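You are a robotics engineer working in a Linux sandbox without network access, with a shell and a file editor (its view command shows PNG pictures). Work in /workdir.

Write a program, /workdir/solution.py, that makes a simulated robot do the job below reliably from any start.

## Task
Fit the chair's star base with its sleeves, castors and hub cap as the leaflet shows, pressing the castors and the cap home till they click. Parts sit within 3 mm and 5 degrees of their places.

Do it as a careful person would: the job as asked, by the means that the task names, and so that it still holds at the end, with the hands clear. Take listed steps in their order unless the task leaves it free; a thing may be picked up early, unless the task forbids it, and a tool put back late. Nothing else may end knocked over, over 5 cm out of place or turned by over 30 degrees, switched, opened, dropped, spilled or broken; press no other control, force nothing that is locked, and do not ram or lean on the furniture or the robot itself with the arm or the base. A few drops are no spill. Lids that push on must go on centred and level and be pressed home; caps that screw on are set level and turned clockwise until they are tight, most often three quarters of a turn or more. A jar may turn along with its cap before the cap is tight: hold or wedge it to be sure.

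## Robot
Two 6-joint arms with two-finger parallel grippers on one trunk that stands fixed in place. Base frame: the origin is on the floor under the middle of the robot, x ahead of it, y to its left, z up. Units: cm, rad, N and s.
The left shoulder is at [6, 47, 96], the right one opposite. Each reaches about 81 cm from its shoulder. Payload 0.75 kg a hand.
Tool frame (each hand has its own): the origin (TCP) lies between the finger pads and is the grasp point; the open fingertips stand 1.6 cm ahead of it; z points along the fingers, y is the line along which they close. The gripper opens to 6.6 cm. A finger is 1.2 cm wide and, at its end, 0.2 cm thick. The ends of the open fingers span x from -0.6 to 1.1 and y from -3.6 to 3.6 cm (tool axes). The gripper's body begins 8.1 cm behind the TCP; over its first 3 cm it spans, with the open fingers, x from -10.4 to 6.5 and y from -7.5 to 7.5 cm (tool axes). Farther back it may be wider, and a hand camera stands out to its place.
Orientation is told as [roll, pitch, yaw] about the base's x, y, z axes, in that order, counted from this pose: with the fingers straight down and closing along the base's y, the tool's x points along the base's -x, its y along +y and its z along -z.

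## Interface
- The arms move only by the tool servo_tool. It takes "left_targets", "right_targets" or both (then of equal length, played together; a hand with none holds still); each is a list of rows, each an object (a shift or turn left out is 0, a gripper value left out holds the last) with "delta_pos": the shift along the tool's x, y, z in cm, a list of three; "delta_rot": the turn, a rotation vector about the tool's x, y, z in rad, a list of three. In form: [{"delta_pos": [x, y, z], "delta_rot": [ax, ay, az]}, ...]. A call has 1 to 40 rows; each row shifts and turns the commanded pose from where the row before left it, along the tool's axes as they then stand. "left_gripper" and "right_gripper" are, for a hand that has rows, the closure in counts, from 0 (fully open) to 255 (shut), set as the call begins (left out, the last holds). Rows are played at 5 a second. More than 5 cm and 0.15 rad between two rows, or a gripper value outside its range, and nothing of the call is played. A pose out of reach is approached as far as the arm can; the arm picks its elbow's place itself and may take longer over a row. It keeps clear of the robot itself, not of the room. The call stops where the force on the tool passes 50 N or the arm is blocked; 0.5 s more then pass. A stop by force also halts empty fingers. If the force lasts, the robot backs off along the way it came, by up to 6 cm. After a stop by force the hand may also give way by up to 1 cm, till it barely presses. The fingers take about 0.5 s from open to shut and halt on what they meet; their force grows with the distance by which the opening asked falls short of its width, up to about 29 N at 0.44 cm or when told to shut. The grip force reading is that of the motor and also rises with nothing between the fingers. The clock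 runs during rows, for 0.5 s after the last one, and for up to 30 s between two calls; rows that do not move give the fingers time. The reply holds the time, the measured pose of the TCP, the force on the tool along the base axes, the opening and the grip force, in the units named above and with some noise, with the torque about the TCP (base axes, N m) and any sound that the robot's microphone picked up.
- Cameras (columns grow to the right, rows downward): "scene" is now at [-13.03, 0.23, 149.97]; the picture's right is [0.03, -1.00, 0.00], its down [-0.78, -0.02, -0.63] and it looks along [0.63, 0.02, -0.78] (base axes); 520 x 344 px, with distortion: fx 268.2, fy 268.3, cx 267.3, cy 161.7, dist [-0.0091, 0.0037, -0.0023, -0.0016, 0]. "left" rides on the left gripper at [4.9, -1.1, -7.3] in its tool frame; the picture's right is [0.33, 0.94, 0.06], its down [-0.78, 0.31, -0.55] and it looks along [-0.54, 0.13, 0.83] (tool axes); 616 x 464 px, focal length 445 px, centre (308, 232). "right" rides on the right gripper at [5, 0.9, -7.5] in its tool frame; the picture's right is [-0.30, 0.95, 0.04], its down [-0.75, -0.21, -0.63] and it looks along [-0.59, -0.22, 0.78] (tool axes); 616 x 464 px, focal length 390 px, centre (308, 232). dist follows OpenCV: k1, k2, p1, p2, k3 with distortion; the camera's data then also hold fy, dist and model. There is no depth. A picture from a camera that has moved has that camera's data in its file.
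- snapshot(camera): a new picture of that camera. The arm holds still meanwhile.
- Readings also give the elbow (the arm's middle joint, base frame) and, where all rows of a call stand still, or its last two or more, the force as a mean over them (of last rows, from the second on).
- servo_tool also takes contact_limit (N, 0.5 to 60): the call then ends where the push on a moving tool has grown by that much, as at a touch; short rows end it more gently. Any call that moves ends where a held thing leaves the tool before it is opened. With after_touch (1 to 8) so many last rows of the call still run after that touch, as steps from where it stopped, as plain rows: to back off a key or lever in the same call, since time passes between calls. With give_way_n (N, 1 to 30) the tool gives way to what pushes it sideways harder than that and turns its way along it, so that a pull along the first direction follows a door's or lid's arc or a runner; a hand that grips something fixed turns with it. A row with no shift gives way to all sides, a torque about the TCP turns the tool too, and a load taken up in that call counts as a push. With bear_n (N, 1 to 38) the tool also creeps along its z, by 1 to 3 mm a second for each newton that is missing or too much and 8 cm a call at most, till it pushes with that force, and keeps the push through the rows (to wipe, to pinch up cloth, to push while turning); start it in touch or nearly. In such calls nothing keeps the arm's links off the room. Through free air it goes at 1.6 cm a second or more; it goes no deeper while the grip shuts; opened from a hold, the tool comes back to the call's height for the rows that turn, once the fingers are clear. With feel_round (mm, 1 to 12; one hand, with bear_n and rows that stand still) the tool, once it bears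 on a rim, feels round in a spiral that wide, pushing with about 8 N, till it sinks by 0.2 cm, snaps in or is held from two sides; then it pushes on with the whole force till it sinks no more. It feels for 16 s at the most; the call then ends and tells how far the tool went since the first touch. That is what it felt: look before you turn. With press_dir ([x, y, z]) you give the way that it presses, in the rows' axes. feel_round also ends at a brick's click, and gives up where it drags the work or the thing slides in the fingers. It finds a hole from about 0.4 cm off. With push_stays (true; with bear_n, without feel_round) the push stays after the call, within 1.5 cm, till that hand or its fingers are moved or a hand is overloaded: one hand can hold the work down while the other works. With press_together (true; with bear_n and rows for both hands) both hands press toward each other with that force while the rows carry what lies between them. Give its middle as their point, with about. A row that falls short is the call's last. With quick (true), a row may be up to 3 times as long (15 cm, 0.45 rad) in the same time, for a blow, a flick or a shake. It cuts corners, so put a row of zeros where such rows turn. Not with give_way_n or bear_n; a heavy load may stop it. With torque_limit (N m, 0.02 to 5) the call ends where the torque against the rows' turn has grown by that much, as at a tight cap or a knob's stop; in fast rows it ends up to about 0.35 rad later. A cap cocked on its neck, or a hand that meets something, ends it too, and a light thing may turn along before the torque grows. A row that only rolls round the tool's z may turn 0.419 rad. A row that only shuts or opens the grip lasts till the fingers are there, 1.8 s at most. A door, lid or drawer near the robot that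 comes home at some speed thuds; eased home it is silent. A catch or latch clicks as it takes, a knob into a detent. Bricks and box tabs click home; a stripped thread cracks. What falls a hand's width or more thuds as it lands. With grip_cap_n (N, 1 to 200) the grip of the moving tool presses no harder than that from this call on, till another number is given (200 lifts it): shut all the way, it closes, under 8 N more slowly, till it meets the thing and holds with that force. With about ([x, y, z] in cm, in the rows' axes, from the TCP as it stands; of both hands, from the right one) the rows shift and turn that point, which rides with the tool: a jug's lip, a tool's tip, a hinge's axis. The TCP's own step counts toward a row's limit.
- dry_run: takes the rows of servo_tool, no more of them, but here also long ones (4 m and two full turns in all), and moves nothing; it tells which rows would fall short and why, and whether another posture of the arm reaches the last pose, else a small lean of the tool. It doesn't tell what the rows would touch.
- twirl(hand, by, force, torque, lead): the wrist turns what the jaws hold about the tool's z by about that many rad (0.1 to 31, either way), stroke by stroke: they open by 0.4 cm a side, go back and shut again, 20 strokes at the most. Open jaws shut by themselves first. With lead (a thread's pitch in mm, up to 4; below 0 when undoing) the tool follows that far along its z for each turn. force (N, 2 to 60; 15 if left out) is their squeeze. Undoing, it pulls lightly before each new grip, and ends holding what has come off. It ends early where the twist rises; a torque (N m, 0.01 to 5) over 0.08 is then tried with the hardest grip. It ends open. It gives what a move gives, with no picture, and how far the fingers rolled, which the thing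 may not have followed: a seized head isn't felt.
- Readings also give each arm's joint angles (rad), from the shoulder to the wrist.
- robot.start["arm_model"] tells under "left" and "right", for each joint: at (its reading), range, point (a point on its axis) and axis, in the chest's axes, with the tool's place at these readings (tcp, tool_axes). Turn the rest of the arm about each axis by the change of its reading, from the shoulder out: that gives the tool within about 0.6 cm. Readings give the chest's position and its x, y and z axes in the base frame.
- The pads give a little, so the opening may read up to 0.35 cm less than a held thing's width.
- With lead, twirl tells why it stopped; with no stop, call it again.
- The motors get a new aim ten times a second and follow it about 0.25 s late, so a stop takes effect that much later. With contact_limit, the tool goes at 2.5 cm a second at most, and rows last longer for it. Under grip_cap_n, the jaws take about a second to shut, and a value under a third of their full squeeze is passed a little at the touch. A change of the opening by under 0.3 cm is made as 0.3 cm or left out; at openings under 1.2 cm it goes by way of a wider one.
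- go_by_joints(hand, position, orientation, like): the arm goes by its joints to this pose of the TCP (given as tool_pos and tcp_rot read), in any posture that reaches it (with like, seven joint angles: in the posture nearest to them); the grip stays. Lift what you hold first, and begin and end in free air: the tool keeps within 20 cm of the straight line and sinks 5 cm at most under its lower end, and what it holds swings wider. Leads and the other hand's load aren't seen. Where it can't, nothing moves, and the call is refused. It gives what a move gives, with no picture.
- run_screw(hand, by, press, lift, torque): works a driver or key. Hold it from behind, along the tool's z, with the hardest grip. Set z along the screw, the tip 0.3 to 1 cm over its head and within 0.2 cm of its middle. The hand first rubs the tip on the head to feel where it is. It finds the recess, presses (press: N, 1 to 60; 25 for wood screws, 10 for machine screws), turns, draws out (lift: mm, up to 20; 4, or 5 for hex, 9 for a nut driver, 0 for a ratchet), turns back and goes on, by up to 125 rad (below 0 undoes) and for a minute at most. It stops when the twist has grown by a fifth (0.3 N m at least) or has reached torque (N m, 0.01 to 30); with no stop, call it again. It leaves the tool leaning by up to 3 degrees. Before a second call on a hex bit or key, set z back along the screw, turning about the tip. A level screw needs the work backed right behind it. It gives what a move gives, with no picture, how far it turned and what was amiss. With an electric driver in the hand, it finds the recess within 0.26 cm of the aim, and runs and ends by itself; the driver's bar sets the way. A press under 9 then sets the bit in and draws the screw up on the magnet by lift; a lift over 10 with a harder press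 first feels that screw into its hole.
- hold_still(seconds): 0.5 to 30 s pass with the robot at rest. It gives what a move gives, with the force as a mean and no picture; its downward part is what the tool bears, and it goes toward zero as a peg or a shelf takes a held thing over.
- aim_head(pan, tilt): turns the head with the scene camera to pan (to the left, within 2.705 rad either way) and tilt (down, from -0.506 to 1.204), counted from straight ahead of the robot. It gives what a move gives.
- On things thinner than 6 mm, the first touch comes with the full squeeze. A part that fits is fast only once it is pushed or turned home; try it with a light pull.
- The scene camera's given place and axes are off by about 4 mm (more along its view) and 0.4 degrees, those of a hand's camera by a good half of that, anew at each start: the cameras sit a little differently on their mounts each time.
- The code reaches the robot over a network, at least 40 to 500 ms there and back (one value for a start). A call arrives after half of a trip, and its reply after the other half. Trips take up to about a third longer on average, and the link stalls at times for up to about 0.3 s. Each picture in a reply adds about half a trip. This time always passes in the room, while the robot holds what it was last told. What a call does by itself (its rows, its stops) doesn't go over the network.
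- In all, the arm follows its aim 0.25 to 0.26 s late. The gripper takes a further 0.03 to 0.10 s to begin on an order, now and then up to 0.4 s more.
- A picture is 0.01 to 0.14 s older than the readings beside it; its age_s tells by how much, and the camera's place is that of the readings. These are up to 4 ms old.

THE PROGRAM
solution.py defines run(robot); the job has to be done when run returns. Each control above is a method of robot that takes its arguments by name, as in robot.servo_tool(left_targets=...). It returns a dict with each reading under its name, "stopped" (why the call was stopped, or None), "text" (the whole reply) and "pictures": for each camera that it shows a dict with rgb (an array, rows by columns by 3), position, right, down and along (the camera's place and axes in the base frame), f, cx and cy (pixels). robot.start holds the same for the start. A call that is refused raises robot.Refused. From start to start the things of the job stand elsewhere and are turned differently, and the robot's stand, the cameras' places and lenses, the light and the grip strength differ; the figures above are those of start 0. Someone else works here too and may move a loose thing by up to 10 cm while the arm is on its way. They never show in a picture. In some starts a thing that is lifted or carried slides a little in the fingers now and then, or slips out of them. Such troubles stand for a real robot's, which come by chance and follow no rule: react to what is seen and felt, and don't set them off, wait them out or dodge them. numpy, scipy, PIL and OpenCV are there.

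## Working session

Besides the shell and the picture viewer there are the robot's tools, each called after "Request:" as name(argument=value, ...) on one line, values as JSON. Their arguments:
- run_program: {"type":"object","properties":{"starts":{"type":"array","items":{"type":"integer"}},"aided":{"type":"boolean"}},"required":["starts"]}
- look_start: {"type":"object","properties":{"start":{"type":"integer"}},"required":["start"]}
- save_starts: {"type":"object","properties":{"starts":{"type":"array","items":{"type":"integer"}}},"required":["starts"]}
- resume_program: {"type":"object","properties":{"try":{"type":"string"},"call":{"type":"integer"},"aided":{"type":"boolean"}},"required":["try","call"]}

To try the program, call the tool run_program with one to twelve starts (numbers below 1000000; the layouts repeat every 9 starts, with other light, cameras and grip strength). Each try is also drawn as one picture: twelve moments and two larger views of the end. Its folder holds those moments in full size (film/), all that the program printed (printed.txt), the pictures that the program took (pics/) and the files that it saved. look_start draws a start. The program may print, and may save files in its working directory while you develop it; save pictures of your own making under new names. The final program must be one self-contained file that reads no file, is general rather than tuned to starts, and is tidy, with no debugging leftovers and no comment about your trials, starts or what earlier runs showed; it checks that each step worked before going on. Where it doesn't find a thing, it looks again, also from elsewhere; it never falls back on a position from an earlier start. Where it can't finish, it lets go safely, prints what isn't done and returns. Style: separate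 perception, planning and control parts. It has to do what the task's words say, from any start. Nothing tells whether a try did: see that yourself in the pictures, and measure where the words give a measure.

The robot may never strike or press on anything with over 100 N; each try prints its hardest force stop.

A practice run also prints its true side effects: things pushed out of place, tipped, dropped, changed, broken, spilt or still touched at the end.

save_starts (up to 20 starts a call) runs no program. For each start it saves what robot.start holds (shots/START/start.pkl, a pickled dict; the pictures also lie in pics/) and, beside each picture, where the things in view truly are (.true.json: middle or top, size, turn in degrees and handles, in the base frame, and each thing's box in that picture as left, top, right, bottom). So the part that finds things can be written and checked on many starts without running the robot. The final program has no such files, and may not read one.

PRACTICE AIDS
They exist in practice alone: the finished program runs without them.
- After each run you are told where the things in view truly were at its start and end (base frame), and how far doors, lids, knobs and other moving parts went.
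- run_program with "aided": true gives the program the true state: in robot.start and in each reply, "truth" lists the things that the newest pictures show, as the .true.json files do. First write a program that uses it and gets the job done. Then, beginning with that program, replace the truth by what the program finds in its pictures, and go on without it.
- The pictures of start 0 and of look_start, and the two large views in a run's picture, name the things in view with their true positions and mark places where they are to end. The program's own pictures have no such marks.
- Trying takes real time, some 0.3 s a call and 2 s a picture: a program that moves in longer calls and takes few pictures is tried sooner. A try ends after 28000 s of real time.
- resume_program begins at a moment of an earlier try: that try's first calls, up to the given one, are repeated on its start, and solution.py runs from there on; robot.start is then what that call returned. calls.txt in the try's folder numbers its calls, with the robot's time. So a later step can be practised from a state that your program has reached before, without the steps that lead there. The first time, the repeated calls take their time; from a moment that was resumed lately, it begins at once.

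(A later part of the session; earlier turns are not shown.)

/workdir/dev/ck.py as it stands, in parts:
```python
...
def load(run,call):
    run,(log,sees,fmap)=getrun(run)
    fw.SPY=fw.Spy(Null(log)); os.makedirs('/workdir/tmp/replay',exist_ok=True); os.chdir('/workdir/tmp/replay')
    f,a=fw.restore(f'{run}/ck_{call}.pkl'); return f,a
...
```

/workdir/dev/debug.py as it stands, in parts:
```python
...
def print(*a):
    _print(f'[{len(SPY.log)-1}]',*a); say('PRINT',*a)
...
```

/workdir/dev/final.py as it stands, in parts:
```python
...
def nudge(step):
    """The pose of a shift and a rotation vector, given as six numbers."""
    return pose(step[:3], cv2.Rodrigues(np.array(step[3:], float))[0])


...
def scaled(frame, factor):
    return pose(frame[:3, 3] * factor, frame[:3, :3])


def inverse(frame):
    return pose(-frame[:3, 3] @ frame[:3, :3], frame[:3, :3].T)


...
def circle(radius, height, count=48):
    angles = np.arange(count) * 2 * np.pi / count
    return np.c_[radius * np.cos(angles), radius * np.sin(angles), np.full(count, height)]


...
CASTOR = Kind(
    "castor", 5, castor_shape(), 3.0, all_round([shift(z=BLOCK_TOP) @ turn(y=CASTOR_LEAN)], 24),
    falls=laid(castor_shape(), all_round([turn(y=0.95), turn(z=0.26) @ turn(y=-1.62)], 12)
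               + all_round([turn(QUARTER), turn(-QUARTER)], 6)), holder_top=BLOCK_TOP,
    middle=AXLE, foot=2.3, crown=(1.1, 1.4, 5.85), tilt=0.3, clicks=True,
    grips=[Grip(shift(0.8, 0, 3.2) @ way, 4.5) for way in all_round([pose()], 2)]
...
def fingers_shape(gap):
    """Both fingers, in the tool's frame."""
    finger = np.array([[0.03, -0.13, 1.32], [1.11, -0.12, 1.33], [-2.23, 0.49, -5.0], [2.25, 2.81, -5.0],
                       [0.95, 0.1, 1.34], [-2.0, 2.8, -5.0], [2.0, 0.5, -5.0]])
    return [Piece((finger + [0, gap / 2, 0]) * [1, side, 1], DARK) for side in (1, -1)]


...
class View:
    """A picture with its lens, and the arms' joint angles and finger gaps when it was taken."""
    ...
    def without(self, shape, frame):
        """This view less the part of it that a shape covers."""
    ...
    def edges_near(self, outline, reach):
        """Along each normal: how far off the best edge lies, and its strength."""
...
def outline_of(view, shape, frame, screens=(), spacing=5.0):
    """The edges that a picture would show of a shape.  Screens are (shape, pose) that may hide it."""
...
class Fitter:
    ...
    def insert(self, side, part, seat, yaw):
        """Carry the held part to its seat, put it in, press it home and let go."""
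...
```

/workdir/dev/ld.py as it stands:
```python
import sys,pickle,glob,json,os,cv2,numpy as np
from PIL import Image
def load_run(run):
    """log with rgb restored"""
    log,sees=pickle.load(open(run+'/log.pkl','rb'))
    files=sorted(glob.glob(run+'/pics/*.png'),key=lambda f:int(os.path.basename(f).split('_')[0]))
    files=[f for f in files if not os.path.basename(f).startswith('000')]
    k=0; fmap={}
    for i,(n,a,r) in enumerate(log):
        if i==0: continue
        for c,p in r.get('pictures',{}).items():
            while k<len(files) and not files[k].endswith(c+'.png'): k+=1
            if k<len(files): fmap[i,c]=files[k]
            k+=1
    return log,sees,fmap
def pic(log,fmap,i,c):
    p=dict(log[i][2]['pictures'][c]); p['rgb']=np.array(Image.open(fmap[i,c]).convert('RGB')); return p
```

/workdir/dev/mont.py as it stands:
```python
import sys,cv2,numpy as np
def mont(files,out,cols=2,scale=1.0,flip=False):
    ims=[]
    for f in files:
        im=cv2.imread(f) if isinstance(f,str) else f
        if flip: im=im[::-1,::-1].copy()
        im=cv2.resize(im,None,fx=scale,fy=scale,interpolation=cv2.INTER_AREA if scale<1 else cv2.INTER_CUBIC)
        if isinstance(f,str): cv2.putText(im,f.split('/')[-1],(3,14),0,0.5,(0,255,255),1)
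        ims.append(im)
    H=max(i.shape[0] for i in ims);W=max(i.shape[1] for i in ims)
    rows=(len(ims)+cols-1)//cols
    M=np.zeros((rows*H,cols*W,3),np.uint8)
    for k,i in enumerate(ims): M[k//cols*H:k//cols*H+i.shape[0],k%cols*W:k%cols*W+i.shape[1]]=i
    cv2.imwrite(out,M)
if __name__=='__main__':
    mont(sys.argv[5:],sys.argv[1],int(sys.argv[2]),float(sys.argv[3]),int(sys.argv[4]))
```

```bash
cd /workdir && cat src/50_planning.py
```

```text
# ======================================================================================
# Planning
# ======================================================================================

REACH = 58.3          # from shoulder to wrist, with some bend left in the elbow
FULL_REACH = 59.9     # with the elbow almost straight
HEADROOM = 13.5       # above the table, clear of a base that has its castors
ROBOT_FRONT = 21.0    # the robot's platform ends here
LEEWAY = np.array([0.15, 0.06, 0.15, 0.15, 0.15, 0.15])  # kept from the joints' limits

AMPLE = 2.0           # more room than this is no better
DETOUR = 2.0          # the cost of laying a part down to take it anew
HOPELESS = 8.0        # the cost from which a grasp is not tried

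Seat = namedtuple("Seat", "kind name point")  # the point is in the base's frame
Stopover = namedtuple("Stopover", "release rest")  # the poses in which a part is let go and comes to lie
# The hold is the tool in the part's frame.  The hand goes on to the seat with a yaw, or else to a stopover.
Grasp = namedtuple("Grasp", "cost hold grip yaw stopover", defaults=(None,) * 4)


def leg_seat(kind, leg):
    height = SOCKET_TOP + BEVEL + SLEEVE_TOP * (kind is CASTOR)
    return Seat(kind, f"{kind.name} of leg {leg % 5 + 1}", moved(turn(z=leg * LEG_STEP), [LEG_LENGTH, 0, height]))


HUB_SEAT = Seat(CAP, "hub cap", np.array([0, 0, HUB_TOP]))


def outward(side):
    return 1 if side == "left" else -1


def backed(tool, distance):
    """A tool's pose, drawn back halfway between straight up and along its fingers."""
    return pose(distance * unit([0, 0, 1] - tool[:3, 2])) @ tool


def righted(tool):
    """A tool's pose, tilted so little that its camera looks down on the work."""
    axis = unit(np.cross(tool[:3, 2], [0, 0, -1]))
    return tool @ turn(*(max(np.pi - lean(tool) - 0.45, 0) * axis @ tool[:3, :3]))


def promising(grasps):
    return sorted((grasp for grasp in grasps if grasp.cost < HOPELESS), key=lambda grasp: grasp.cost)


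def cheapest(grasps):
    return min(grasps, key=lambda grasp: grasp.cost, default=Grasp(np.inf))


@lru_cache
def hand_points(gap):
    """Points on the fingers as they begin to close, the camera and the gripper's body, in the tool's frame."""
    fingers = [(x, side * (gap / 2 + y), FINGERTIP[2] - back) for back in (0, 1, 2, 3.5, 5, 7) for side in (1, -1)
               for x in (-0.36 * back, 0.55, 1.1 + 0.18 * back) for y in (-0.8, -0.3, 0.2 + 0.42 * back)]
    camera = product((4.0, 6.5), (-3, 0, 3), (-6.5,))
    body = product(np.linspace(-10.4, 6.5, 8), np.linspace(-7.5, 7.5, 9), (-8.1, -11.1))
    return np.array([*fingers, *camera, *body])


class Planner:
    """Chooses poses and paths for the hands from what is known of the world."""

    def __init__(self, world):
        self.world = world

    def bearing(self, side, point):
        return heading(point - self.world.linkages[side].shoulder)

    def stretch(self, side, tool):
        return np.linalg.norm(self.world.linkages[side].wrist(tool))

    def seat_point(self, seat):
        return moved(self.world.where(self.world.base), self.world.sized(seat.point))

    def opening(self, width):
        return min(round(self.world.size * width + 2.0, 1), OPEN_GAP)

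    def parking(self, side):
        return hand_pose([28, 42 * outward(side), self.world.table + 28])

    def within_reach(self, side, tool):
        """The pose, drawn toward the shoulder if it is too far from it."""
        wrist = self.world.linkages[side].wrist(tool)
        excess = max(np.hypot(*wrist[:2]) - np.sqrt(REACH**2 - wrist[2]**2), 0)
        return shift(*(-excess * unit(wrist[:2]))) @ tool

    def room_at(self, points, obstacles):
        """About how far some points keep from obstacles."""
        size, room = self.world.size, AMPLE
        for kind, back in obstacles:
            theirs = moved(back, points) / size
            theirs = theirs[np.linalg.norm(theirs - kind.middle, axis=1) < kind.radius + 1.3 * kind.foot + AMPLE]
            if len(theirs):
                room = min(room, *(size * piece.distance(theirs) for piece in solids(kind.shape)))
        return room

    def room(self, tool, gap, obstacles):
        """About how far the hand keeps from the table, the robot's platform and obstacles."""
        world, points = self.world, moved(tool, hand_points(gap))
        platform = np.maximum(points[:, 0] - ROBOT_FRONT, points[:, 2] - world.linkages["left"].shoulder[2] + 12.5)
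        return min(points[:, 2].min() - world.table, platform.min(), self.room_at(points, obstacles))

    def facing(self, side, target, sight, tool):
        """A tool's pose, shifted so that the target lies at a point of its camera's frame."""
        return self.within_reach(side, pose(target - moved(tool @ self.world.mount(side), sight)) @ tool)

    def viewpoint(self, side, target, distance, swing=0.0, tilt=0.0):
        tool = hand_pose(target, self.bearing(side, target) + swing, tilt)
        return self.facing(side, target, (0, 0, distance), tool)

    def stand_off(self, side, target, tool):
        """A pose from which to look at a target, with a free way between it and the air above a working pose."""
        above, lowest = backed(tool, 4), self.facing(side, target, (0, 0, 18), righted(tool))
        obstacles = self.world.obstacles()
        wanted = min(self.room(above, OPEN_GAP, obstacles), 1.5)
        for height in range(12):
            end = self.within_reach(side, shift(z=height) @ lowest)
            if all(self.room(stage, OPEN_GAP, obstacles) >= wanted for stage in line(above, end, 2.0)):
                break
        return end

    def route(self, side, start, goal):
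        """Up, across and down, so that the fingers and what they hold pass over all that is on the table."""
        world, linkage = self.world, self.world.linkages[side]
        ends = [FINGERTIP] + [moved(world.local(part), [0, 0, -part.kind.foot]) for part in world.carried(side)]
        level = world.table + HEADROOM + np.linalg.norm(ends, axis=1).max()
        first, second = (self.within_reach(side, shift(z=max(level - end[2, 3], 0)) @ end) for end in (start, goal))
        joints = linkage.solve(first), linkage.solve(second)
        count = len(line(first, second)) + 1
        across = [self.within_reach(side, pose(position, linkage.forward(q)[:3, :3])) for position, q in
                  zip(np.linspace(first[:3, 3], second[:3, 3], count), np.linspace(*joints, count))]
        return line(start, first, 2.0) + across[1:] + line(second, goal, 2.0)

    def awkwardness(self, side, tool, gap, obstacles):
        """A cost for working at a pose: infinite if the arm cannot, high where the hand has little room."""
        if tool[2, 2] > -0.55 or abs(tool[2, 1]) > 0.5:
            return np.inf
        linkage = self.world.linkages[side]
        q, stretch = linkage.solve(tool), max(self.stretch(side, tool), self.stretch(side, shift(z=4) @ tool))
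        leeway = np.minimum(q - linkage.limits[:, 0], linkage.limits[:, 1] - q)
        if stretch > FULL_REACH or (leeway < LEEWAY).any() or q[4] < 0.25 or abs(q[3]) > 1.85:
            return np.inf
        room = self.room(tool, gap, obstacles)
        return (2 * max(0.5 - room, 0) + 8 * max(0.15 - room, 0) + 2 * abs(tool[2, 1])
                + 0.1 * abs(q[5]) + 0.1 * abs(q[3]) + 0.08 * max(stretch + 2 - REACH, 0) + max(stretch - REACH, 0))

    def hold(self, grip, tilt):
        return scaled(grip.frame, self.world.size) @ hand_pose((0, 0, 0), 0.0, tilt) @ pose(-PAD)

    def averted(self, seat, yaw):
        """By how much a hand that faces along yaw at a seat is turned away from the hub."""
        return 0.0 if seat.kind is CAP else wrapped(yaw - heading(self.seat_point(HUB_SEAT) - self.seat_point(seat)))

    def lookout(self, side, part, seat, yaw):
        """A pose from which the camera sees a seat and the base past the part that is held for it."""
        point, averted = self.seat_point(seat), self.averted(seat, yaw)
        tool = self.placing(part, point + [0, 0, part.kind.foot + 4], yaw - averted + np.clip(averted, -1.1, 1.1))
        if part.kind is not CASTOR and lean(tool) > 2.7:
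            return self.within_reach(side, shift(z=1) @ tool)
        aside = self.facing(side, point, (-4 * outward(side), -8, 19), righted(tool))
        return self.within_reach(side, shift(z=max(tool[2, 3] - aside[2, 3], 0)) @ aside)

    def approaches(self, side, seat):
        """For each tilt of the hand: the cost of bringing a part to a seat with the base in sight, and the best yaw."""
        kind, point, obstacles = seat.kind, self.seat_point(seat), self.world.obstacles()
        grip, yaws = kind.grips[0], self.bearing(side, point) + np.arange(-3, 4) * 0.35

        def cost(tilt, yaw):
            tool = pose(point + [0, 0, 0.8]) @ turn(z=yaw) @ self.hold(grip, tilt)
            return (self.awkwardness(side, tool, self.opening(grip.width), obstacles)
                    + abs(tilt - kind.tilt) + max(abs(self.averted(seat, yaw)) - 1.2, 0))

        return {tilt: min((cost(tilt, yaw), yaw) for yaw in yaws) for tilt in np.arange(0.1, 0.91, 0.05)}

    def grasps(self, side, kind, frame, approaches, obstacles):
        """The ways to take a part from a pose and bring it straight home."""
        return [Grasp(cost + grip.cost + self.awkwardness(side, frame @ hold, self.opening(grip.width), obstacles),
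                      hold, grip, yaw)
                for grip in kind.grips if lean(grip.frame) < 0.01
                for tilt, (cost, yaw) in approaches.items() for hold in [self.hold(grip, tilt)]]

    def stopovers(self, kind, obstacles):
        """The ways to lay a part on the table between the base's legs."""
        world, points = self.world, np.vstack([piece.corners[::6] for piece in kind.shape])
        places = [moved(world.where(world.base) @ turn(z=(leg + 0.5) * LEG_STEP), [radius, 0, 0])
                  for leg in range(5) for radius in (19, 24)]
        drops = [(fall, fall) for fall in kind.falls]
        drops += [(way, max(kind.falls, key=lambda fall: fall[:3, 2] @ way[:3, 2])) for way in kind.tipped]
        stopovers = [Stopover(*(pose(place) @ scaled(way, world.size) for way in drop))
                     for place in places for drop in drops]
        return [stopover for stopover in stopovers if self.room_at(moved(stopover.rest, points), obstacles) >= AMPLE]

    def grasp(self, side, part, approaches):
        """How to hold a part so that the hand can bring it home, or else lay it down in a handier way."""
        kind, frame, obstacles = part.kind, self.world.where(part), self.world.obstacles(part)
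        best = cheapest(self.grasps(side, kind, frame, approaches, obstacles))
        if best.cost < DETOUR:
            return best

        def effort(tool, grip):
            return self.awkwardness(side, tool, self.opening(grip.width), obstacles) + 0.5 * (np.pi - lean(tool))

        pickups = [Grasp(grip.cost / 2 + effort(frame @ hold, grip), hold, grip)
                   for grip in kind.grips for tilt in np.arange(0, grip.arc, 0.1) for hold in [self.hold(grip, tilt)]]
        sequels = [cheapest(self.grasps(side, kind, stopover.rest, approaches, obstacles))._replace(stopover=stopover)
                   for stopover in self.stopovers(kind, obstacles)]
        for sequel, pickup in product(promising(sequels), promising(pickups)):
            cost = pickup.cost + sequel.cost + 0.5
            if cost < min(best.cost, HOPELESS):
                release = sequel.stopover.release @ turn(z=-pickup.grip.spin)
                cost += effort(release @ pickup.hold, pickup.grip)
                best = cheapest([best, pickup._replace(cost=cost, stopover=Stopover(release, sequel.stopover.rest))])
        return best

    def next_part(self, side, parts, approaches):
        """A part that lies between the base's legs; else the nearest, unless another is much easier to take."""
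        world, costs = self.world, []
        hub, shoulder = world.middle(world.base), world.linkages[side].shoulder
        parts = [part for part in parts if apart(world.middle(part), hub) < world.size * BASE.radius] or parts
        parts = sorted(parts, key=lambda part: apart(world.middle(part), shoulder))
        for part in parts:
            costs.append(self.grasp(side, part, approaches).cost)
            if costs[-1] < DETOUR:
                break
        return parts[np.argmin(costs)]

    def bearing_pose(self, side, part, home):
        """The tool whose fingertips bear on a part from above when that is home."""
        kind, obstacles = part.kind, self.world.obstacles(part)
        crown = home @ pose(self.world.sized(kind.crown) * [1, 0, 1])
        tools = [crown @ pose(rotation=self.hold(grip, tilt)[:3, :3]) @ pose(-FINGER_CORNER)
                 for grip in kind.grips if not grip.cost for tilt in np.arange(0.1, 0.91, 0.05)]
        return min(tools, key=lambda tool: self.awkwardness(side, tool, 2 * kind.crown[1], obstacles) - lean(tool))

    def placing(self, part, point, yaw):
        """The tool's pose at which the part that it holds stands upright at a point."""
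        local = self.world.local(part)
        up = local[:3, 2]
        across = unit(np.array([0, 1, 0]) - up * up[1])
        return pose(point) @ turn(z=yaw) @ inverse(pose(local[:3, 3], np.c_[np.cross(across, up), across, up]))

    def hand_for(self, part):
        return "left" if self.world.middle(part)[1] > self.world.middle(self.world.base)[1] else "right"

    def leg_hold(self, leg, tilt):
        """The tool that grips a leg just behind its socket, in the base's frame."""
        return turn(z=leg * LEG_STEP) @ hand_pose(self.world.sized(LEG_GRIP), np.pi, tilt) @ pose(-FINGERTIP)

    def working_pose(self):
        """Where on the table the base, its first leg toward the robot, is easiest to reach; close to where it lies."""
        world, hub = self.world, self.world.middle(self.world.base)
        others = [world.middle(thing) for thing in world.carried(None) if thing is not world.base]
        room = min([BASE.radius * world.size + 7.5] + [apart(hub, other) for other in others])
        holds = [("left", -1), ("left", 0), ("right", 0), ("right", 1)]
        shoulders = [world.linkages[self.hand_for(cap)].shoulder for cap in world.loose(CAP)]

        def strain(frame):
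            stretches = [self.stretch(side, frame @ self.leg_hold(leg, 0.45)) for side, leg in holds]
            stretches += [apart(frame[:3, 3], shoulder) - 10 for shoulder in shoulders]
            return np.logaddexp.reduce(stretches + [52]) + 0.2 * apart(frame[:3, 3], hub) + abs(frame[1, 0])

        places = [hub + [x, y, 0] for x, y in product(range(-4, 1), range(-9, 10))]
        frames = [pose(place) @ turn(z=np.pi + bias) for place in places for bias in np.linspace(-0.3, 0.3, 13)
                  if all(apart(place, other) >= room for other in others)]
        return shift(z=-world.table) @ min(frames, key=strain)

    def turning_hold(self, side, leg, course):
        """The hold on a leg that a hand can keep while the base runs through a course."""
        obstacles = self.world.obstacles(self.world.base)

        def strain(tilt):
            tools = [frame @ self.leg_hold(leg, tilt) for frame in course[::2] + course[-1:]]
            return (min(max(self.awkwardness(side, tool, OPEN_GAP, obstacles) for tool in tools), 10) + tilt
                    + max(max(self.stretch(side, tool) for tool in tools) - REACH, 0))

        return self.leg_hold(leg, min(np.arange(0.1, 0.8, 0.05), key=strain))
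```

```bash
cd /workdir && cat src/60_control.py
```

```text
# ======================================================================================
# Control: moving the soft arms to true poses
# ======================================================================================

STIFFNESS = np.array([43.0, 265.0, 227.0, 10.0, 37.0, 10.4])  # of the joints, in N m / rad
# How far each joint sags from its aim, and how far it trails it: outright, and for each m of overhang.
SAG = np.array([[0, 2.2, 7.5, 0, 0, 0], [0, 50.0, 0, 0, 0, 0]]) * 1e-3
DEAD_BAND = np.array([[2.8, 6.0, 7.3, 2.5, 3.6, 3.5], [0, 31.0, 0, 0, 0, 0]]) * 1e-3
TRIM_RATE = np.array([0.04, 0.35, 0.15, 0.04, 0.1, 0.04])


def read_pose(reply, side):
    return pose(reply[side + "_tool_pos"], Rotation.from_euler("xyz", reply[side + "_tcp_rot"]).as_matrix()) @ DOWN


def closure(gap):
    """The gripper's count for an opening."""
    return int(np.clip(round(255 * (1 - gap / OPEN_GAP)), 0, 255))


class Arm:
    """One arm's readings and the pose that its motors aim at."""

    def __init__(self, side, start):
        self.side = side
        self.linkage = Linkage(start["arm_model"][side], start["chest position"])
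        self.aim, self.aim_known = read_pose(start, side), False
        self.way, self.push = np.zeros(6), 0.0  # each joint's sense of motion, from -1 to 1; the downward force
        self.trims = np.zeros((2, 6))           # learnt leads for joints that go backward and forward
        self.gap, self.last_hold = OPEN_GAP, None  # the opening; where the fingers last had room for a part
        self.read(start)

    def read(self, reply):
        self.q = self.linkage.solve(read_pose(reply, self.side))
        if self.gap > 1.0:
            self.last_hold = reply[self.side + "_tool_pos"]
        self.gap = reply[self.side + "_finger_gap"]

    def lead(self, q):
        """What must be added to the joints' aim against their sag and friction."""
        load = np.array([1, self.linkage.overhang(q)])
        trim = self.trims.mean(0) + self.way * (self.trims[1] - self.trims[0]) / 2
        return self.way * (load @ DEAD_BAND) - load @ SAG + trim

    def learn(self, goal):
        """Trim the leads by what a move through free air has missed."""
        self.trims += [self.way < -0.95, self.way > 0.95] * TRIM_RATE * np.clip(goal - self.q, -0.01, 0.01)

    def aims_for(self, course, push=0.0):
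        """The aims that take the joints through a list of angles, while the downward push grows to a force."""
        aims, last = [], self.q
        for q, force in zip(course, np.linspace(self.push, push, len(course) + 1)[1:]):
            self.way = np.clip(0.7 * self.way + (q - last) / 0.004, -1, 1)
            aims.append(self.linkage.forward(q + self.lead(q) + force * self.linkage.levers(q, FINGERTIP) / STIFFNESS))
            last = q
        self.push = push
        return aims


class Rig:
    """The robot, commanded in true poses."""

    def __init__(self, robot):
        self.robot = robot
        self.arms = {side: Arm(side, robot.start) for side in SIDES}
        self.world = World(robot.start, {side: arm.linkage for side, arm in self.arms.items()})
        self.planner, self.clicks = Planner(self.world), 0

    def joints(self):
        return {side: arm.q for side, arm in self.arms.items()}

    def tool(self, side):
        return self.world.tool(side, self.arms[side].q)

    def readings_for(self, side, tool):
        """The joint readings at which the tool truly has a pose, as far as the joints' limits allow."""
        linkage = self.arms[side].linkage
        q, (lowest, highest) = linkage.solve(tool), linkage.limits.T
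        return np.clip(q - self.world.joint_errors(side, q), lowest + LEEWAY / 2, highest - LEEWAY / 2)

    def call(self, control, **arguments):
        try:
            reply = getattr(self.robot, control)(**arguments)
        except self.robot.Refused as refusal:
            raise Trouble(f"{control} was refused: {refusal}") from None
        for side, arm in self.arms.items():
            before = arm.q
            arm.read(reply)
            self.world.note_motion(side, arm.q - before)
        self.clicks += any(sound in str(reply.get("heard")) for sound in ("snap", "click"))
        return reply

    def look(self, camera):
        picture = self.robot.snapshot(camera=camera)["pictures"][camera]
        if camera in SIDES:
            arm = self.arms[camera]
            arm.q = arm.linkage.solve(camera_pose(picture) @ inverse(self.world.mounts[camera]))
        return View(camera, picture, self.joints(), {side: arm.gap for side, arm in self.arms.items()})

    def play(self, aims, rest=2, gap=None, **options):
        """Send lists of aims, of equal length, for one or both hands; then rest for some rows."""
        courses = {side: [self.arms[side].aim] + course for side, course in aims.items()}
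        steps = np.array([[step_between(*pair) for pair in zip(course, course[1:])] for course in courses.values()])
        rows = {side: [] for side in aims}
        for column in steps.swapaxes(0, 1):
            parts = int(1 + max(np.linalg.norm(column[:, :3], axis=1).max() / 4.8, np.linalg.norm(column[:, 3:], axis=1).max() / 0.145))
            for side, step in zip(aims, column):
                for i in range(parts):
                    part = step_between(nudge(step * i / parts), nudge(step * (i + 1) / parts))
                    rows[side].append({"delta_pos": part[:3].tolist(), "delta_rot": part[3:].tolist()})
        for side, course in courses.items():
            rows[side] += [{}] * rest
            self.arms[side].aim = course[-1]
            if gap is not None:
                options[side + "_gripper"] = closure(gap)
        for first in range(0, max(map(len, rows.values())), 40):
            reply = self.call("servo_tool", **options, **{side + "_targets": rows[side][first:first + 40] for side in rows})
            if reply["stopped"] or "out of reach" in reply["text"]:
                for arm in self.arms.values():
                    arm.aim, arm.aim_known, arm.push = arm.linkage.forward(arm.q + arm.lead(arm.q)), False, 0.0
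                break
        return reply

    def follow(self, paths, push=0.0, **options):
        """Take one or both tools through lists of true poses."""
        courses = {side: [self.readings_for(side, tool) for tool in path] for side, path in paths.items()}
        reply = self.play({side: self.arms[side].aims_for(courses[side], push) for side in paths}, **options)
        for side, course in courses.items():
            if len(paths) == 1 and not push and self.arms[side].aim_known:
                self.arms[side].learn(course[-1])
        return reply

    def glide(self, side, goal, stride=0.7, **options):
        """Go straight to a pose, or from far away by way of the air above it."""
        if not self.arms[side].aim_known:
            self.lift(side, 2)
        if apart(self.tool(side)[:, 3], goal[:, 3]) > 16 or twist(self.tool(side), goal) > 0.7:
            self.travel(side, self.planner.within_reach(side, shift(z=2) @ goal))
        self.follow({side: line(self.tool(side), goal, stride)}, **options)

    def ease_off(self, side, tool):
        """Stop pushing at a pose, without pulling."""
        arm, q = self.arms[side], self.readings_for(side, tool)
        arm.way, arm.push = np.zeros(6), 0.0
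        self.play({side: line(arm.aim, arm.linkage.forward(q + arm.lead(q)), 1.0)})

    def lift(self, side, height, **options):
        tool = self.tool(side)
        self.follow({side: line(tool, self.planner.within_reach(side, shift(z=height) @ tool), 0.7)}, **options)
        self.renew_aim(side)

    def travel(self, side, goal, **options):
        """Go to a pose in free air.  A wide miss means that the motors' aim is not what it is taken for."""
        arm = self.arms[side]
        self.renew_aim(side)
        for _ in range(2):
            self.follow({side: self.planner.route(side, self.tool(side), goal)}, **options)
            if arm.aim_known:
                arm.aim_known = np.abs(self.readings_for(side, goal) - arm.q).max() < 0.03
                return
            self.lift(side, 3)
        raise Trouble(f"the {side} arm's way is blocked")

    def park(self, side):
        self.travel(side, self.planner.parking(side))

    def grip(self, side, gap, **options):
        return self.play({side: []}, gap=gap, **options)

    def renew_aim(self, side):
        """After a stop the motors' aim is not known: set it outright.  The hand must be in free air."""
        arm = self.arms[side]
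        if not arm.aim_known:
            arm.way = np.zeros(6)
            aim = arm.linkage.forward(arm.q + arm.lead(arm.q))
            self.call("go_by_joints", hand=side, position=aim[:3, 3].tolist(), like=arm.linkage.as_read(arm.q),
                      orientation=Rotation.from_matrix((aim @ DOWN)[:3, :3]).as_euler("xyz").tolist())
            arm.aim, arm.aim_known = aim, True
```

```bash
cd /workdir && cat src/80_job.py; cat dev/mkbench.py dev/ck.py dev/b.sh
```

```text
# ======================================================================================
# The job: fitting the parts
# ======================================================================================

class Setback(Trouble):
    """An attempt did not work, and another may."""


class Fitter:
    """Fits the parts to the base."""

    def __init__(self, robot):
        self.rig = Rig(robot)
        self.world, self.planner, self.scout = self.rig.world, self.rig.planner, Scout(self.rig)
        self.undone = [leg_seat(kind, leg).name for kind in (SLEEVE, CASTOR) for leg in range(5)] + [HUB_SEAT.name]
        self.near_leg, self.working_pose = 0, None

    def assemble(self):
        self.get_bearings()
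        self.fit_all_legs(SLEEVE)
        self.fit_all_legs(CASTOR)
        self.fit(self.hand_for(CAP), HUB_SEAT)

    def get_bearings(self):
        self.scout.find_base()
        for side in SIDES:
            self.scout.calibrate(side)
            self.rig.park(side)
        self.scout.find_parts((SLEEVE, CAP, CASTOR), False)
        for holder, kind in ((RACK, SLEEVE), (BLOCK, CASTOR)):
            self.scout.find_holder(holder, self.world.loose(kind))
        for side in SIDES:
            self.rig.park(side)
        self.working_pose = self.planner.working_pose()

    def loose(self, kind):
        if not self.world.loose(kind):
            self.scout.find_parts([kind], True)
        if not self.world.loose(kind):
            raise Trouble(f"no loose {kind.name} can be found")
        return self.world.loose(kind)

    def hand_for(self, kind):
        return self.planner.hand_for(self.loose(kind)[0])

    def fit_all_legs(self, kind):
        """Serve the leg on the hand's own side, and bring the next one there; the last is served in front."""
        side = self.hand_for(kind)
        way, first = -outward(side), self.near_leg
        for number in range(5):
            if 0 < number < 4:
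                self.turn_base(way)
                self.rig.park(next(other for other in SIDES if other != side))
            self.fit(side, leg_seat(kind, first + way * (1 - number)))
        self.rig.park(side)

    # Turning the base

    def turn_base(self, way):
        """Turn the base on by one leg, anticlockwise if way is 1, with a hand on each of two legs."""
        world = self.world
        legs = {"left": self.near_leg - (way > 0), "right": self.near_leg + (way < 0)}
        self.near_leg -= way
        goal = self.working_pose @ turn(z=-self.near_leg * LEG_STEP)
        for _ in range(5):
            self.drag_base(legs, goal)
            miss = step_between(goal, world.local(world.base))
            if np.hypot(*miss[:2]) < 3.5 and abs(miss[5]) < 0.16:
                return
        raise Trouble("the base does not turn")

    def drag_base(self, legs, goal):
        rig, world, planner, base = self.rig, self.world, self.planner, self.world.base

        def course():
            return [world.where(base)] + line(world.where(base), shift(z=world.table) @ goal, 1.0, 0.1)

        def stand_off(side):
            tool = world.where(base) @ holds[side]
            return planner.stand_off(side, tool[:3, 3], tool)

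        holds = {side: planner.turning_hold(side, leg, course()) for side, leg in legs.items()}
        for side in SIDES:
            rig.travel(side, stand_off(side), gap=OPEN_GAP)
            self.scout.check_base(side)
        for side in SIDES:
            rig.glide(side, shift(z=3.5) @ world.where(base) @ holds[side])
            rig.glide(side, world.where(base) @ holds[side])
        rig.play({side: [] for side in SIDES}, rest=4, gap=0.0)
        if all(self.holds(side, LEG_WIDTH) for side in SIDES):
            rig.follow({side: [frame @ holds[side] for frame in course()] for side in SIDES}, rest=0)
            frame = np.mean([rig.tool(side) @ inverse(holds[side]) for side in SIDES], axis=0)
            world.put(base, None, shift(*frame[:2, 3]) @ turn(z=heading(frame[:, 0])), [1.5, 1.5, 0, 0, 0, 0.07])
        rig.play({side: [] for side in SIDES}, rest=3, gap=OPEN_GAP)
        for side in SIDES:
            rig.lift(side, 4.5)
        for side in SIDES:
            rig.glide(side, stand_off(side), 2.0)
            self.scout.check_base(side)

    # Fitting one part

    def fit(self, side, seat):
        for _ in range(8):
            try:
                part, grasp = self.take(side, seat)
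                if grasp.stopover is not None:
                    self.set_down(side, part, *grasp.stopover)
                    continue
                self.insert(side, part, seat, grasp.yaw)
                self.undone.remove(seat.name)
                return
            except Setback as setback:
                print(f"{seat.name}: {setback}; trying again")
        raise Trouble(f"the {seat.name} does not go on")

    def lose(self, side, part, place, reason):
        """Look round a place for a part that is not where it should be."""
        self.world.forget(part)
        self.rig.lift(side, 3, gap=OPEN_GAP)
        self.scout.search(side, part.kind, place)
        return Setback(reason)

    def holds(self, side, width):
        return abs(self.rig.arms[side].gap - self.world.size * width) < 0.45

    def check_loose(self, side, part):
        """See where a loose part lies; give the picture."""
        view = self.rig.look(side)
        self.world.belief.widen(part, LOOSE)
        if not self.world.see(part, view):
            raise self.lose(side, part, self.world.middle(part), "the part is not where it was")
        return view

    def approach(self, side, seat):
        """Choose a part for a seat and how to take it, after a close look from the side that the hand will come from."""
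        rig, world, planner = self.rig, self.world, self.planner
        approaches = planner.approaches(side, seat)
        part = planner.next_part(side, self.loose(seat.kind), approaches)
        grasp = self.choose_grasp(side, part, approaches)
        for _ in range(3):
            rig.travel(side, planner.stand_off(side, world.middle(part), world.where(part) @ grasp.hold), gap=OPEN_GAP)
            view = self.check_loose(side, part)
            if part.kind is CASTOR:
                world.find_collar(part, view)
            grasp = self.choose_grasp(side, part, approaches)
            if twist(rig.tool(side), righted(world.where(part) @ grasp.hold)) < 0.6:
                break
        return part, grasp

    def choose_grasp(self, side, part, approaches):
        grasp = self.planner.grasp(side, part, approaches)
        if grasp.cost > HOPELESS:
            raise Trouble(f"the {side} hand cannot get at a {part.kind.name}")
        return grasp

    def take(self, side, seat):
        """Pick up a part for a seat."""
        rig, world = self.rig, self.world
        part, grasp = self.approach(side, seat)
        part.width = grasp.grip.width
        rig.glide(side, backed(world.where(part) @ grasp.hold, 3.4))
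        for _ in range(3):
            self.check_loose(side, part)
            tool = world.where(part) @ grasp.hold
            if (np.abs(step_between(tool, rig.tool(side))[:3]) < [0.25, 0.3, 0.2]).all():
                break
            rig.glide(side, tool, gap=self.planner.opening(part.width))
        part.origin, local = world.where(part), inverse(rig.tool(side)) @ world.where(part)
        rig.grip(side, 0.0, rest=4)
        if not self.holds(side, part.width):
            self.let_go(side, part)
            raise self.lose(side, part, world.middle(part), "the fingers missed the part")
        local[1, 3] -= moved(local @ grasp.hold, PAD)[1]
        world.put(part, side, local, [0.1, 0.08, 0.1, 0.02, 0.03, 0.02])
        rig.lift(side, 4)
        return part, grasp

    def let_go(self, side, part):
        self.rig.grip(side, self.planner.opening(part.width), rest=3)

    def check_held(self, side, part, view=None, doubts=(IN_HAND, 3 * IN_HAND)):
        """See where the part sits in the fingers; give the picture."""
        if not self.holds(side, part.width):
            raise self.lose(side, part, self.rig.arms[side].last_hold, "the part slipped out of the fingers")
        view = view or self.rig.look(side)
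        for doubt in doubts:
            self.world.belief.widen(part, doubt)
            if self.world.see(part, view, 0.55):
                break
        return view

    def height_over(self, part, seat):
        return self.world.where(part, self.rig.joints())[2, 3] - self.planner.seat_point(seat)[2]

    def insert(self, side, part, seat, yaw):
        """Carry the held part to its seat, put it in, press it home and let go."""
        rig, world, planner, kind = self.rig, self.world, self.planner, seat.kind
        foot, clicks = world.size * kind.foot, rig.clicks

        def at(height):
            return planner.placing(part, planner.seat_point(seat) + [0, 0, height], yaw)

        self.check_held(side, part)
        rig.travel(side, planner.lookout(side, part, seat, yaw))
        for _ in range(3):
            self.check_held(side, part, self.scout.check_base(side))
            rig.glide(side, at(foot + 3.5), 1.5)
            rig.glide(side, at(foot + 1.8))
            world.see(world.base, self.check_held(side, part))
            for _ in range(3):
                rig.glide(side, at(foot + 0.6), 0.35)
                tip = moved(world.where(part, rig.joints()), [0, 0, -foot])
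                if apart(tip, planner.seat_point(seat)) < 0.12:
                    break
            rig.glide(side, at(max(foot - 1.0, 0.2)), 0.25)
            self.check_held(side, part, doubts=[PIVOTING])
            if self.height_over(part, seat) < foot - 0.3:
                break
            rig.glide(side, at(foot + 3.5))
        else:
            self.put_back(side, part)
            raise Setback("the part does not enter its seat")
        if kind is CASTOR:
            self.press(side, at(0), clicks)
        else:
            rig.glide(side, at(0.2), 0.3)
        self.let_go(side, part)
        self.make_sure(side, part, seat, clicks)

    def press(self, side, tool, clicks, forces=(6, 14, 22, 30, 38)):
        """Push down ever harder at a pose till there is a click or the fingers slip past it; then ease off."""
        rig = self.rig
        for force in forces:
            path = line(rig.tool(side), tool, 0.3) if force == forces[0] else [tool] * 3
            reply = rig.follow({side: path}, push=force)
            if rig.clicks > clicks or reply["stopped"] or rig.tool(side)[2, 3] < tool[2, 3] - 1.0:
                break
        rig.ease_off(side, tool)
        self.world.belief.widen(self.world.base, ON_TABLE * force / 12)

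    def make_sure(self, side, part, seat, clicks):
        """Look whether a part that was let go is home, and bear down on it if it is not."""
        rig, world, planner, kind = self.rig, self.world, self.planner, seat.kind
        tool, local = rig.tool(side), inverse(world.where(world.base)) @ world.where(part, rig.joints())
        home = pose(world.sized(seat.point)) @ turn(z=heading(local[:, 0]))
        for _ in range(3):
            world.put(part, world.base, home, [0.1, 0.1, 0.4, 0.03, 0.03, 0.08])
            rig.lift(side, 4)
            rig.glide(side, planner.stand_off(side, world.middle(part), tool), 2.0, gap=OPEN_GAP)
            clicked = kind.clicks and rig.clicks > clicks
            if not self.scout.inspect(side, part) and not clicked:
                raise self.lose(side, part, planner.seat_point(seat), "the part is not in its seat")
            local = world.local(part)
            misfit = max(np.linalg.norm(local[:3, 3] - home[:3, 3]) / 0.22, lean(local) / 0.07)
            if clicked == kind.clicks and misfit < 1 + clicked:
                return
            tool = planner.bearing_pose(side, part, world.where(world.base) @ home)
            rig.glide(side, shift(z=local[2, 3] - home[2, 3] + 1.2) @ tool, gap=2 * world.size * kind.crown[1])
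            self.press(side, tool, clicks, (6, 14, 22, 30, 38, 44) if kind.clicks else (8, 20))
        raise Trouble(f"the {seat.name} does not go home")

    def set_down(self, side, part, release, rest):
        """Let a held part go at a pose from which it comes to rest."""
        rig, world = self.rig, self.world
        rig.lift(side, 3)
        rig.travel(side, self.planner.within_reach(side, shift(z=4) @ release @ inverse(world.local(part))))
        self.check_held(side, part)
        rig.glide(side, shift(z=0.1) @ release @ inverse(world.local(part)), 0.3)
        self.let_go(side, part)
        world.put(part, None, shift(z=-world.table) @ rest, world.FALLEN)
        rig.lift(side, 4)

    def put_back(self, side, part):
        self.set_down(side, part, part.origin, part.origin)

    def stand_clear(self):
        for side in SIDES:
            for part in self.world.carried(side):
                self.put_back(side, part)
            self.rig.lift(side, 3)
        for side in SIDES:
            self.rig.park(side)


def run(robot):
    fitter = Fitter(robot)
    for stage in (fitter.assemble, fitter.stand_clear):
        try:
            stage()
        except Trouble as trouble:
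            print(f"Stopped: {trouble}.")
    print("Not done: " + ", ".join(fitter.undone) if fitter.undone else "All parts are fitted.")
import sys; sys.path.insert(0,'/workdir/dev')
from ck import *
out=[]
for run in sorted(glob.glob('/workdir/runs/02[0-3]*')):
    r,(log,sees,fmap)=getrun(run); cks=sorted(int(f.split('_')[-1][:-4]) for f in glob.glob(r+'/ck_*')); f,a=load(run,cks[-1]); done=set()
    for arm in f.rig.arms.values(): arm.gap=6.6
    for s in sees:
        c=s['call']
        if s.get('kind')!='castor' or s['count']<250 or c in done or s['support']<0.42: continue
        done.add(c); v=view_of(f,run,c); cam=v.camera; p=pic(log,fmap,c,cam); p['rgb']=[x for (j,k),x in fmap.items() if j==c][0]
        out.append(dict(run=os.path.basename(run),call=c,pic=p,cam=cam,gap=v.gaps[cam],mount=f.world.mount(cam),size=f.world.size,frame=s['frame'],doubt=s['doubt'],carrier=s['carrier'],support=s['support'],step=s['step']))
pickle.dump(out,open('/workdir/tmp/bench.pkl','wb'))
for k in ('table','hand','base'):
    x=np.array([o['support'] for o in out if o['carrier']==k]); fw._print(k,len(x),np.percentile(x,[1,5,10,25,50,75]))
for run in sorted({o['run'] for o in out}): fw._print(run,np.percentile([o['support'] for o in out if o['run']==run and o['carrier']=='hand'],[0,25,50,75,100]))
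"""load a checkpoint offline with the views of a run"""
import sys; sys.path.insert(0,'/workdir/dev')
from ld import *
import fw
from fw import *
_L={}
class Null:
    def __init__(s,log): s.start=log[0][2]
    class Refused(Exception): pass
def getrun(run):
    run=run if run.startswith('/') else '/workdir/runs/'+run
    if run not in _L: _L[run]=load_run(run)
    return run,_L[run]
def load(run,call):
    run,(log,sees,fmap)=getrun(run)
    fw.SPY=fw.Spy(Null(log)); os.makedirs('/workdir/tmp/replay',exist_ok=True); os.chdir('/workdir/tmp/replay')
    f,a=fw.restore(f'{run}/ck_{call}.pkl'); return f,a
def view_of(f,run,call):
    run,(log,sees,fmap)=getrun(run)
    cam=list(log[call][2]['pictures'])[0]; p=pic(log,fmap,call,cam)
    k=call
    while 'left_tool_pos' not in log[k][2]: k-=1
    for arm in f.rig.arms.values(): arm.read(log[k][2])
    if cam in SIDES:
        arm=f.rig.arms[cam]; arm.q=arm.linkage.solve(camera_pose(p)@inverse(f.world.mounts[cam]))
    v=View(cam,p,f.rig.joints(),{s:a.gap for s,a in f.rig.arms.items()}); v.raw=p['rgb']; v.truth=log[call][2].get('truth'); return v
def ortho(w,v,z,x0,x1,y0,y1,ppc=20):
    xs=x1-np.arange(int((x1-x0)*ppc))/ppc; ys=y1-np.arange(int((y1-y0)*ppc))/ppc
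    P=np.dstack([*np.meshgrid(xs,ys,indexing='ij'),np.full((len(xs),len(ys)),w.table+z)])
    return cv2.remap(v.raw,v.project(moved(inverse(w.camera(v)),P)).astype(np.float32),None,cv2.INTER_CUBIC)[...,::-1].copy()
cd /workdir; cat src/[1-8]*.py > dev/final.py; cat dev/final.py dev/debug.py dev/trace.py $@ > dev/fw.py; cp dev/fw.py solution.py; python3 -c "import solution"
```

```bash
cd /workdir && cat dev/debug.py | head -120; cat dev/sh.py; cat > tmp/b1.py <<'E'
import pickle,numpy as np
B=pickle.load(open('/workdir/tmp/bench.pkl','rb'))
for i,o in enumerate(B):
    if o['support']<0.72: print(i,o['run'],o['call'],o['carrier'],round(o['support'],2),round(o['gap'],1),np.round(o['frame'][:3,3],1))
E
python3 tmp/b1.py | head -100
```

```text
# ---- development wrapper
import pickle, time, traceback
np.set_printoptions(suppress=True, precision=2, linewidth=200)
class Spy:
    def __init__(s, robot): s.r=robot; s.start=robot.start; s.Refused=robot.Refused; s.log=[('start',{},robot.start)]; s.last=robot.start; s.truth=robot.start.get('truth'); s.sees=[]; s.moves=[]
    def __getattr__(s, name):
        def f(**k):
            r=getattr(s.r,name)(**k)
            small=dict(r); small['pictures']={c:{**p,'rgb':None} for c,p in r.get('pictures',{}).items()}
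            s.log.append((name,k,small)); s.truth=r.get('truth')
            if 't' in r: s.last=r
            return r
        return f
SPY=None
KNOWN=('t:','_tool_pos','_tcp_rot','_wrist_force','_ft_torque','_finger_gap','_grasp_force','_joint angles','_elbow','joints allow','chest ','head pan','_mean force','stops so far')
def extra(r): return [l for l in r['text'].split('\n') if not (l.startswith('t:') or any(k in l.split(':')[0] for k in KNOWN[1:]))]
def say(*a):
    with open('trace.txt','a') as h: _print(f'[{len(SPY.log)-1} {SPY.last["t"]:.0f}s]',*a,file=h)
import builtins; _print=builtins.print
def print(*a):
    _print(f'[{len(SPY.log)-1}]',*a); say('PRINT',*a)
_match=match
def match(view,shape,frame,doubt,screens=()):
    m=_match(view,shape,frame,doubt,screens)
    if SPY is not None:
        o=outline_of(view,shape,frame@nudge(m.step),screens,4.0)
        SPY.sees.append(dict(call=getattr(view,'call',None),camera=view.camera,n=len(shape),frame=frame,doubt=doubt,step=m.step,support=m.support,count=m.count,pixels=o.pixels.astype(np.float32)))
    return m
_vinit=View.__init__
def _v(s,*a):
    _vinit(s,*a); s.call=len(SPY.log)-1 if SPY else None
View.__init__=_v
def spied(robot,body):
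    global SPY
    SPY=Spy(robot)
    try: body(SPY)
    except Exception: print(traceback.format_exc()[-1500:])
    finally: pickle.dump((SPY.log,SPY.sees),open('log.pkl','wb')); np.save('moves.npy',np.array(SPY.moves))
"""sh.py run cols scale calls... : montage of the pictures of these calls, with matched outlines"""
import sys; sys.path.insert(0,'/workdir/dev')
from ld import *
from mont import mont
run=glob.glob('/workdir/runs/'+sys.argv[1])[0]; log,sees,fmap=load_run(run); ims=[]; want=[]
for a in sys.argv[4:]:
    if '-' in a: want+=list(range(int(a.split('-')[0]),int(a.split('-')[1])+1))
    else: want.append(int(a))
for i in want:
    for (j,c),f in fmap.items():
        if j!=i: continue
        im=cv2.imread(f); im=(255*(im/255.)**.8).astype(np.uint8); txt=f'{i} {c}'
        for s in sees:
            if s['call']==i and not os.environ.get('RAW'):
                txt+=' %.2f'%s['support']
                for p in s['pixels']: cv2.circle(im,tuple(np.rint(p).astype(int).tolist()),1,(0,255,0) if s['support']>.6 else (0,0,255),-1)
        if c!='scene': im=im[::-1,::-1].copy()
        cv2.putText(im,txt,(4,20),0,.7,(0,255,255),2); ims.append(im)
mont(ims,'/workdir/tmp/m1.png',int(sys.argv[2]),float(sys.argv[3]))
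58 020_start120 353 hand 0.68 4.3 [-0.3 -3.7 11.6]
91 020_start121 312 hand 0.68 4.3 [-0.5 -3.4 11.6]
111 020_start123 29 table 0.47 6.6 [ 2.9 -3.9 28.3]
153 020_start28 25 table 0.51 6.6 [-1.1 -7.8 27.1]
238 021_start105 25 table 0.51 6.6 [-0.  -7.9 27.3]
270 021_start118 31 table 0.7 6.6 [ -0.1 -11.3  23. ]
284 021_start118 263 hand 0.52 4.6 [-0.5 -4.7 10.4]
285 021_start118 266 hand 0.6 4.6 [-0.4 -4.7 10.5]
286 021_start118 270 hand 0.69 4.6 [-0.5 -4.7 10.3]
291 021_start118 305 hand 0.66 4.6 [-0.4 -4.7 10.3]
298 021_start118 347 table 0.6 6.6 [-0.5 -4.9 10.4]
301 021_start118 356 table 0.56 6.6 [-0.6 -4.9 10.2]
306 021_start118 370 hand 0.69 4.6 [-0.5 -4.8 10.3]
307 021_start118 373 hand 0.72 4.6 [-0.5 -4.8 10.3]
320 021_start122 212 table 0.72 6.5 [-1.  -6.8 11.7]
321 021_start122 214 table 0.61 6.5 [-0.7 -4.4  9.9]
322 021_start122 217 hand 0.69 4.6 [-0.7 -4.3 10. ]
324 021_start122 222 hand 0.64 4.6 [-0.7 -4.3 10. ]
325 021_start122 227 hand 0.63 4.6 [-0.7 -4.3 10. ]
327 021_start122 255 table 0.66 6.6 [-0.9 -3.6 18.4]
328 021_start122 257 table 0.58 6.6 [-0.9 -6.8 11.9]
342 021_start122 317 hand 0.7 4.5 [-0.7 -4.1  9.6]
343 021_start122 320 hand 0.68 4.5 [-0.7 -4.1  9.6]
344 021_start122 323 hand 0.67 4.5 [-0.7 -4.1  9.6]
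346 021_start122 349 table 0.64 6.6 [-0.9 -1.4 14.4]
347 021_start122 351 table 0.62 6.6 [-0.1 -4.7 13.2]
348 021_start122 353 table 0.43 6.6 [-0.7 -4.3 10.1]
360 021_start122 389 hand 0.67 4.5 [-0.8 -4.4  9.7]
361 021_start122 391 hand 0.65 4.5 [-0.8 -4.4  9.8]
362 021_start122 394 hand 0.68 4.5 [-0.7 -4.4  9.8]
363 021_start122 399 hand 0.7 4.5 [-0.8 -4.4  9.8]
365 022_start1 25 table 0.52 6.6 [-1.1 -8.9 25.7]
387 022_start1 408 base 0.51 6.6 [-0.8 -4.3 17.3]
388 022_start1 412 base 0.45 6.6 [-1.  -3.  26.5]
409 022_start1 504 base 0.65 6.6 [ 0.5 -1.3 21.2]
510 022_start3 676 table 0.64 6.6 [-1.9 -5.6 14.1]
521 023_start0 478 table 0.69 6.6 [ 2.2 -2.2 14.7]
522 023_start0 480 table 0.58 6.6 [ 1.9 -0.2 11.8]
523 023_start0 487 table 0.72 6.6 [ 0.8 -6.7 13.3]
544 023_start0 612 table 0.72 6.6 [ 0.4 -5.  10.6]
545 023_start0 615 hand 0.64 4.5 [ 0.5 -5.1 10.6]
546 023_start0 617 hand 0.68 4.5 [ 0.4 -5.  10.7]
547 023_start0 620 hand 0.66 4.5 [ 0.4 -5.  10.7]
548 023_start0 623 hand 0.68 4.5 [ 0.4 -5.  10.7]
549 023_start0 625 hand 0.63 4.5 [ 0.4 -5.  10.6]
550 023_start0 628 hand 0.65 4.5 [ 0.4 -5.  10.6]
551 023_start0 632 hand 0.64 4.5 [ 0.4 -5.1 10.5]
552 023_start0 634 hand 0.68 4.5 [ 0.4 -5.1 10.5]
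553 023_start0 637 hand 0.65 4.5 [ 0.4 -5.  10.5]
554 023_start0 640 hand 0.67 4.5 [ 0.4 -5.1 10.5]
555 023_start0 644 hand 0.65 4.5 [ 0.4 -5.1 10.5]
584 023_start2 371 table 0.68 6.4 [-0.6 -3.7 19.2]
618 023_start4 25 table 0.53 6.6 [ 0.5 -7.1 28.2]
619 023_start4 27 table 0.45 6.6 [ 1.5 -5.3 29.8]
694 023_start7 459 table 0.48 6.5 [-1.4 -3.4 18.7]
696 023_start7 468 table 0.59 6.5 [ 0.5 -1.8 21.6]
699 023_start7 477 table 0.71 6.5 [-0.1 -2.5 11.3]
700 023_start7 479 table 0.7 6.5 [-0.1 -2.6 11.3]
701 023_start7 483 hand 0.65 4.5 [-0.  -2.5 11.3]
702 023_start7 485 hand 0.6 4.5 [-0.1 -2.5 11.5]
703 023_start7 488 hand 0.63 4.5 [-0.  -2.5 11.6]
704 023_start7 493 hand 0.63 4.5 [-0.  -2.5 11.6]
705 023_start7 508 table 0.56 6.5 [-11.5 -11.6  24. ]
```

```bash
cd /workdir && cat > dev/bench.py <<'E'
import sys,pickle,os; sys.path.insert(0,'/workdir/dev')
os.system('cat /workdir/src/[1-8]*.py > /workdir/dev/final.py')
import final
from final import *
from mont import mont
np.set_printoptions(suppress=True,precision=2,linewidth=200)
B=pickle.load(open('/workdir/tmp/bench.pkl','rb'))
def setup(o):
    p=dict(o['pic']); p['rgb']=cv2.imread(p['rgb'])[...,::-1]
    v=View(o['cam'],p,None,{o['cam']:o['gap']}); v.raw=p['rgb']
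    tool=inverse(o['mount'])
    screens=[(fingers_shape(o['gap']/o['size']),scaled(tool,1/o['size']))]
    if o['carrier']!='hand': v=v.without(fingers_shape(o['gap']),tool)
    return v,screens
def draw(v,shape,frame,screens,txt='',gamma=.6,zoom=1):
    im=(255*(v.raw[...,::-1]/255.)**gamma).astype(np.uint8).copy()
    im=cv2.resize(im,None,fx=zoom,fy=zoom,interpolation=cv2.INTER_CUBIC)
    if frame is not None:
        o=outline_of(v,shape,frame,screens,4.0); off,st=v.edges_near(o,2.0)
        for p,a,b in zip(o.pixels,off,st): cv2.circle(im,tuple(np.rint((p+.5)*zoom-.5).astype(int).tolist()),1,(0,255,0) if abs(a)<1.6 and b>1.5 else (0,0,255),-1)
    im=im[::-1,::-1].copy(); cv2.putText(im,txt,(4,20),0,.7,(0,255,255),2); return im
E
cat > tmp/b2.py <<'E'
import sys; sys.path.insert(0,'/workdir/dev')
from bench import *
ims=[]
for i in map(int,sys.argv[1:]):
    o=B[i]; v,s=setup(o); ims.append(draw(v,CASTOR.shape,o['frame']@nudge(o['step']),s,f"{i} {o['support']:.2f}"))
mont(ims,'/workdir/tmp/m1.png',3,1.0)
E
python3 tmp/b2.py 58 284 291 324 343 361 547 551 702
```

```text
(no output)
```

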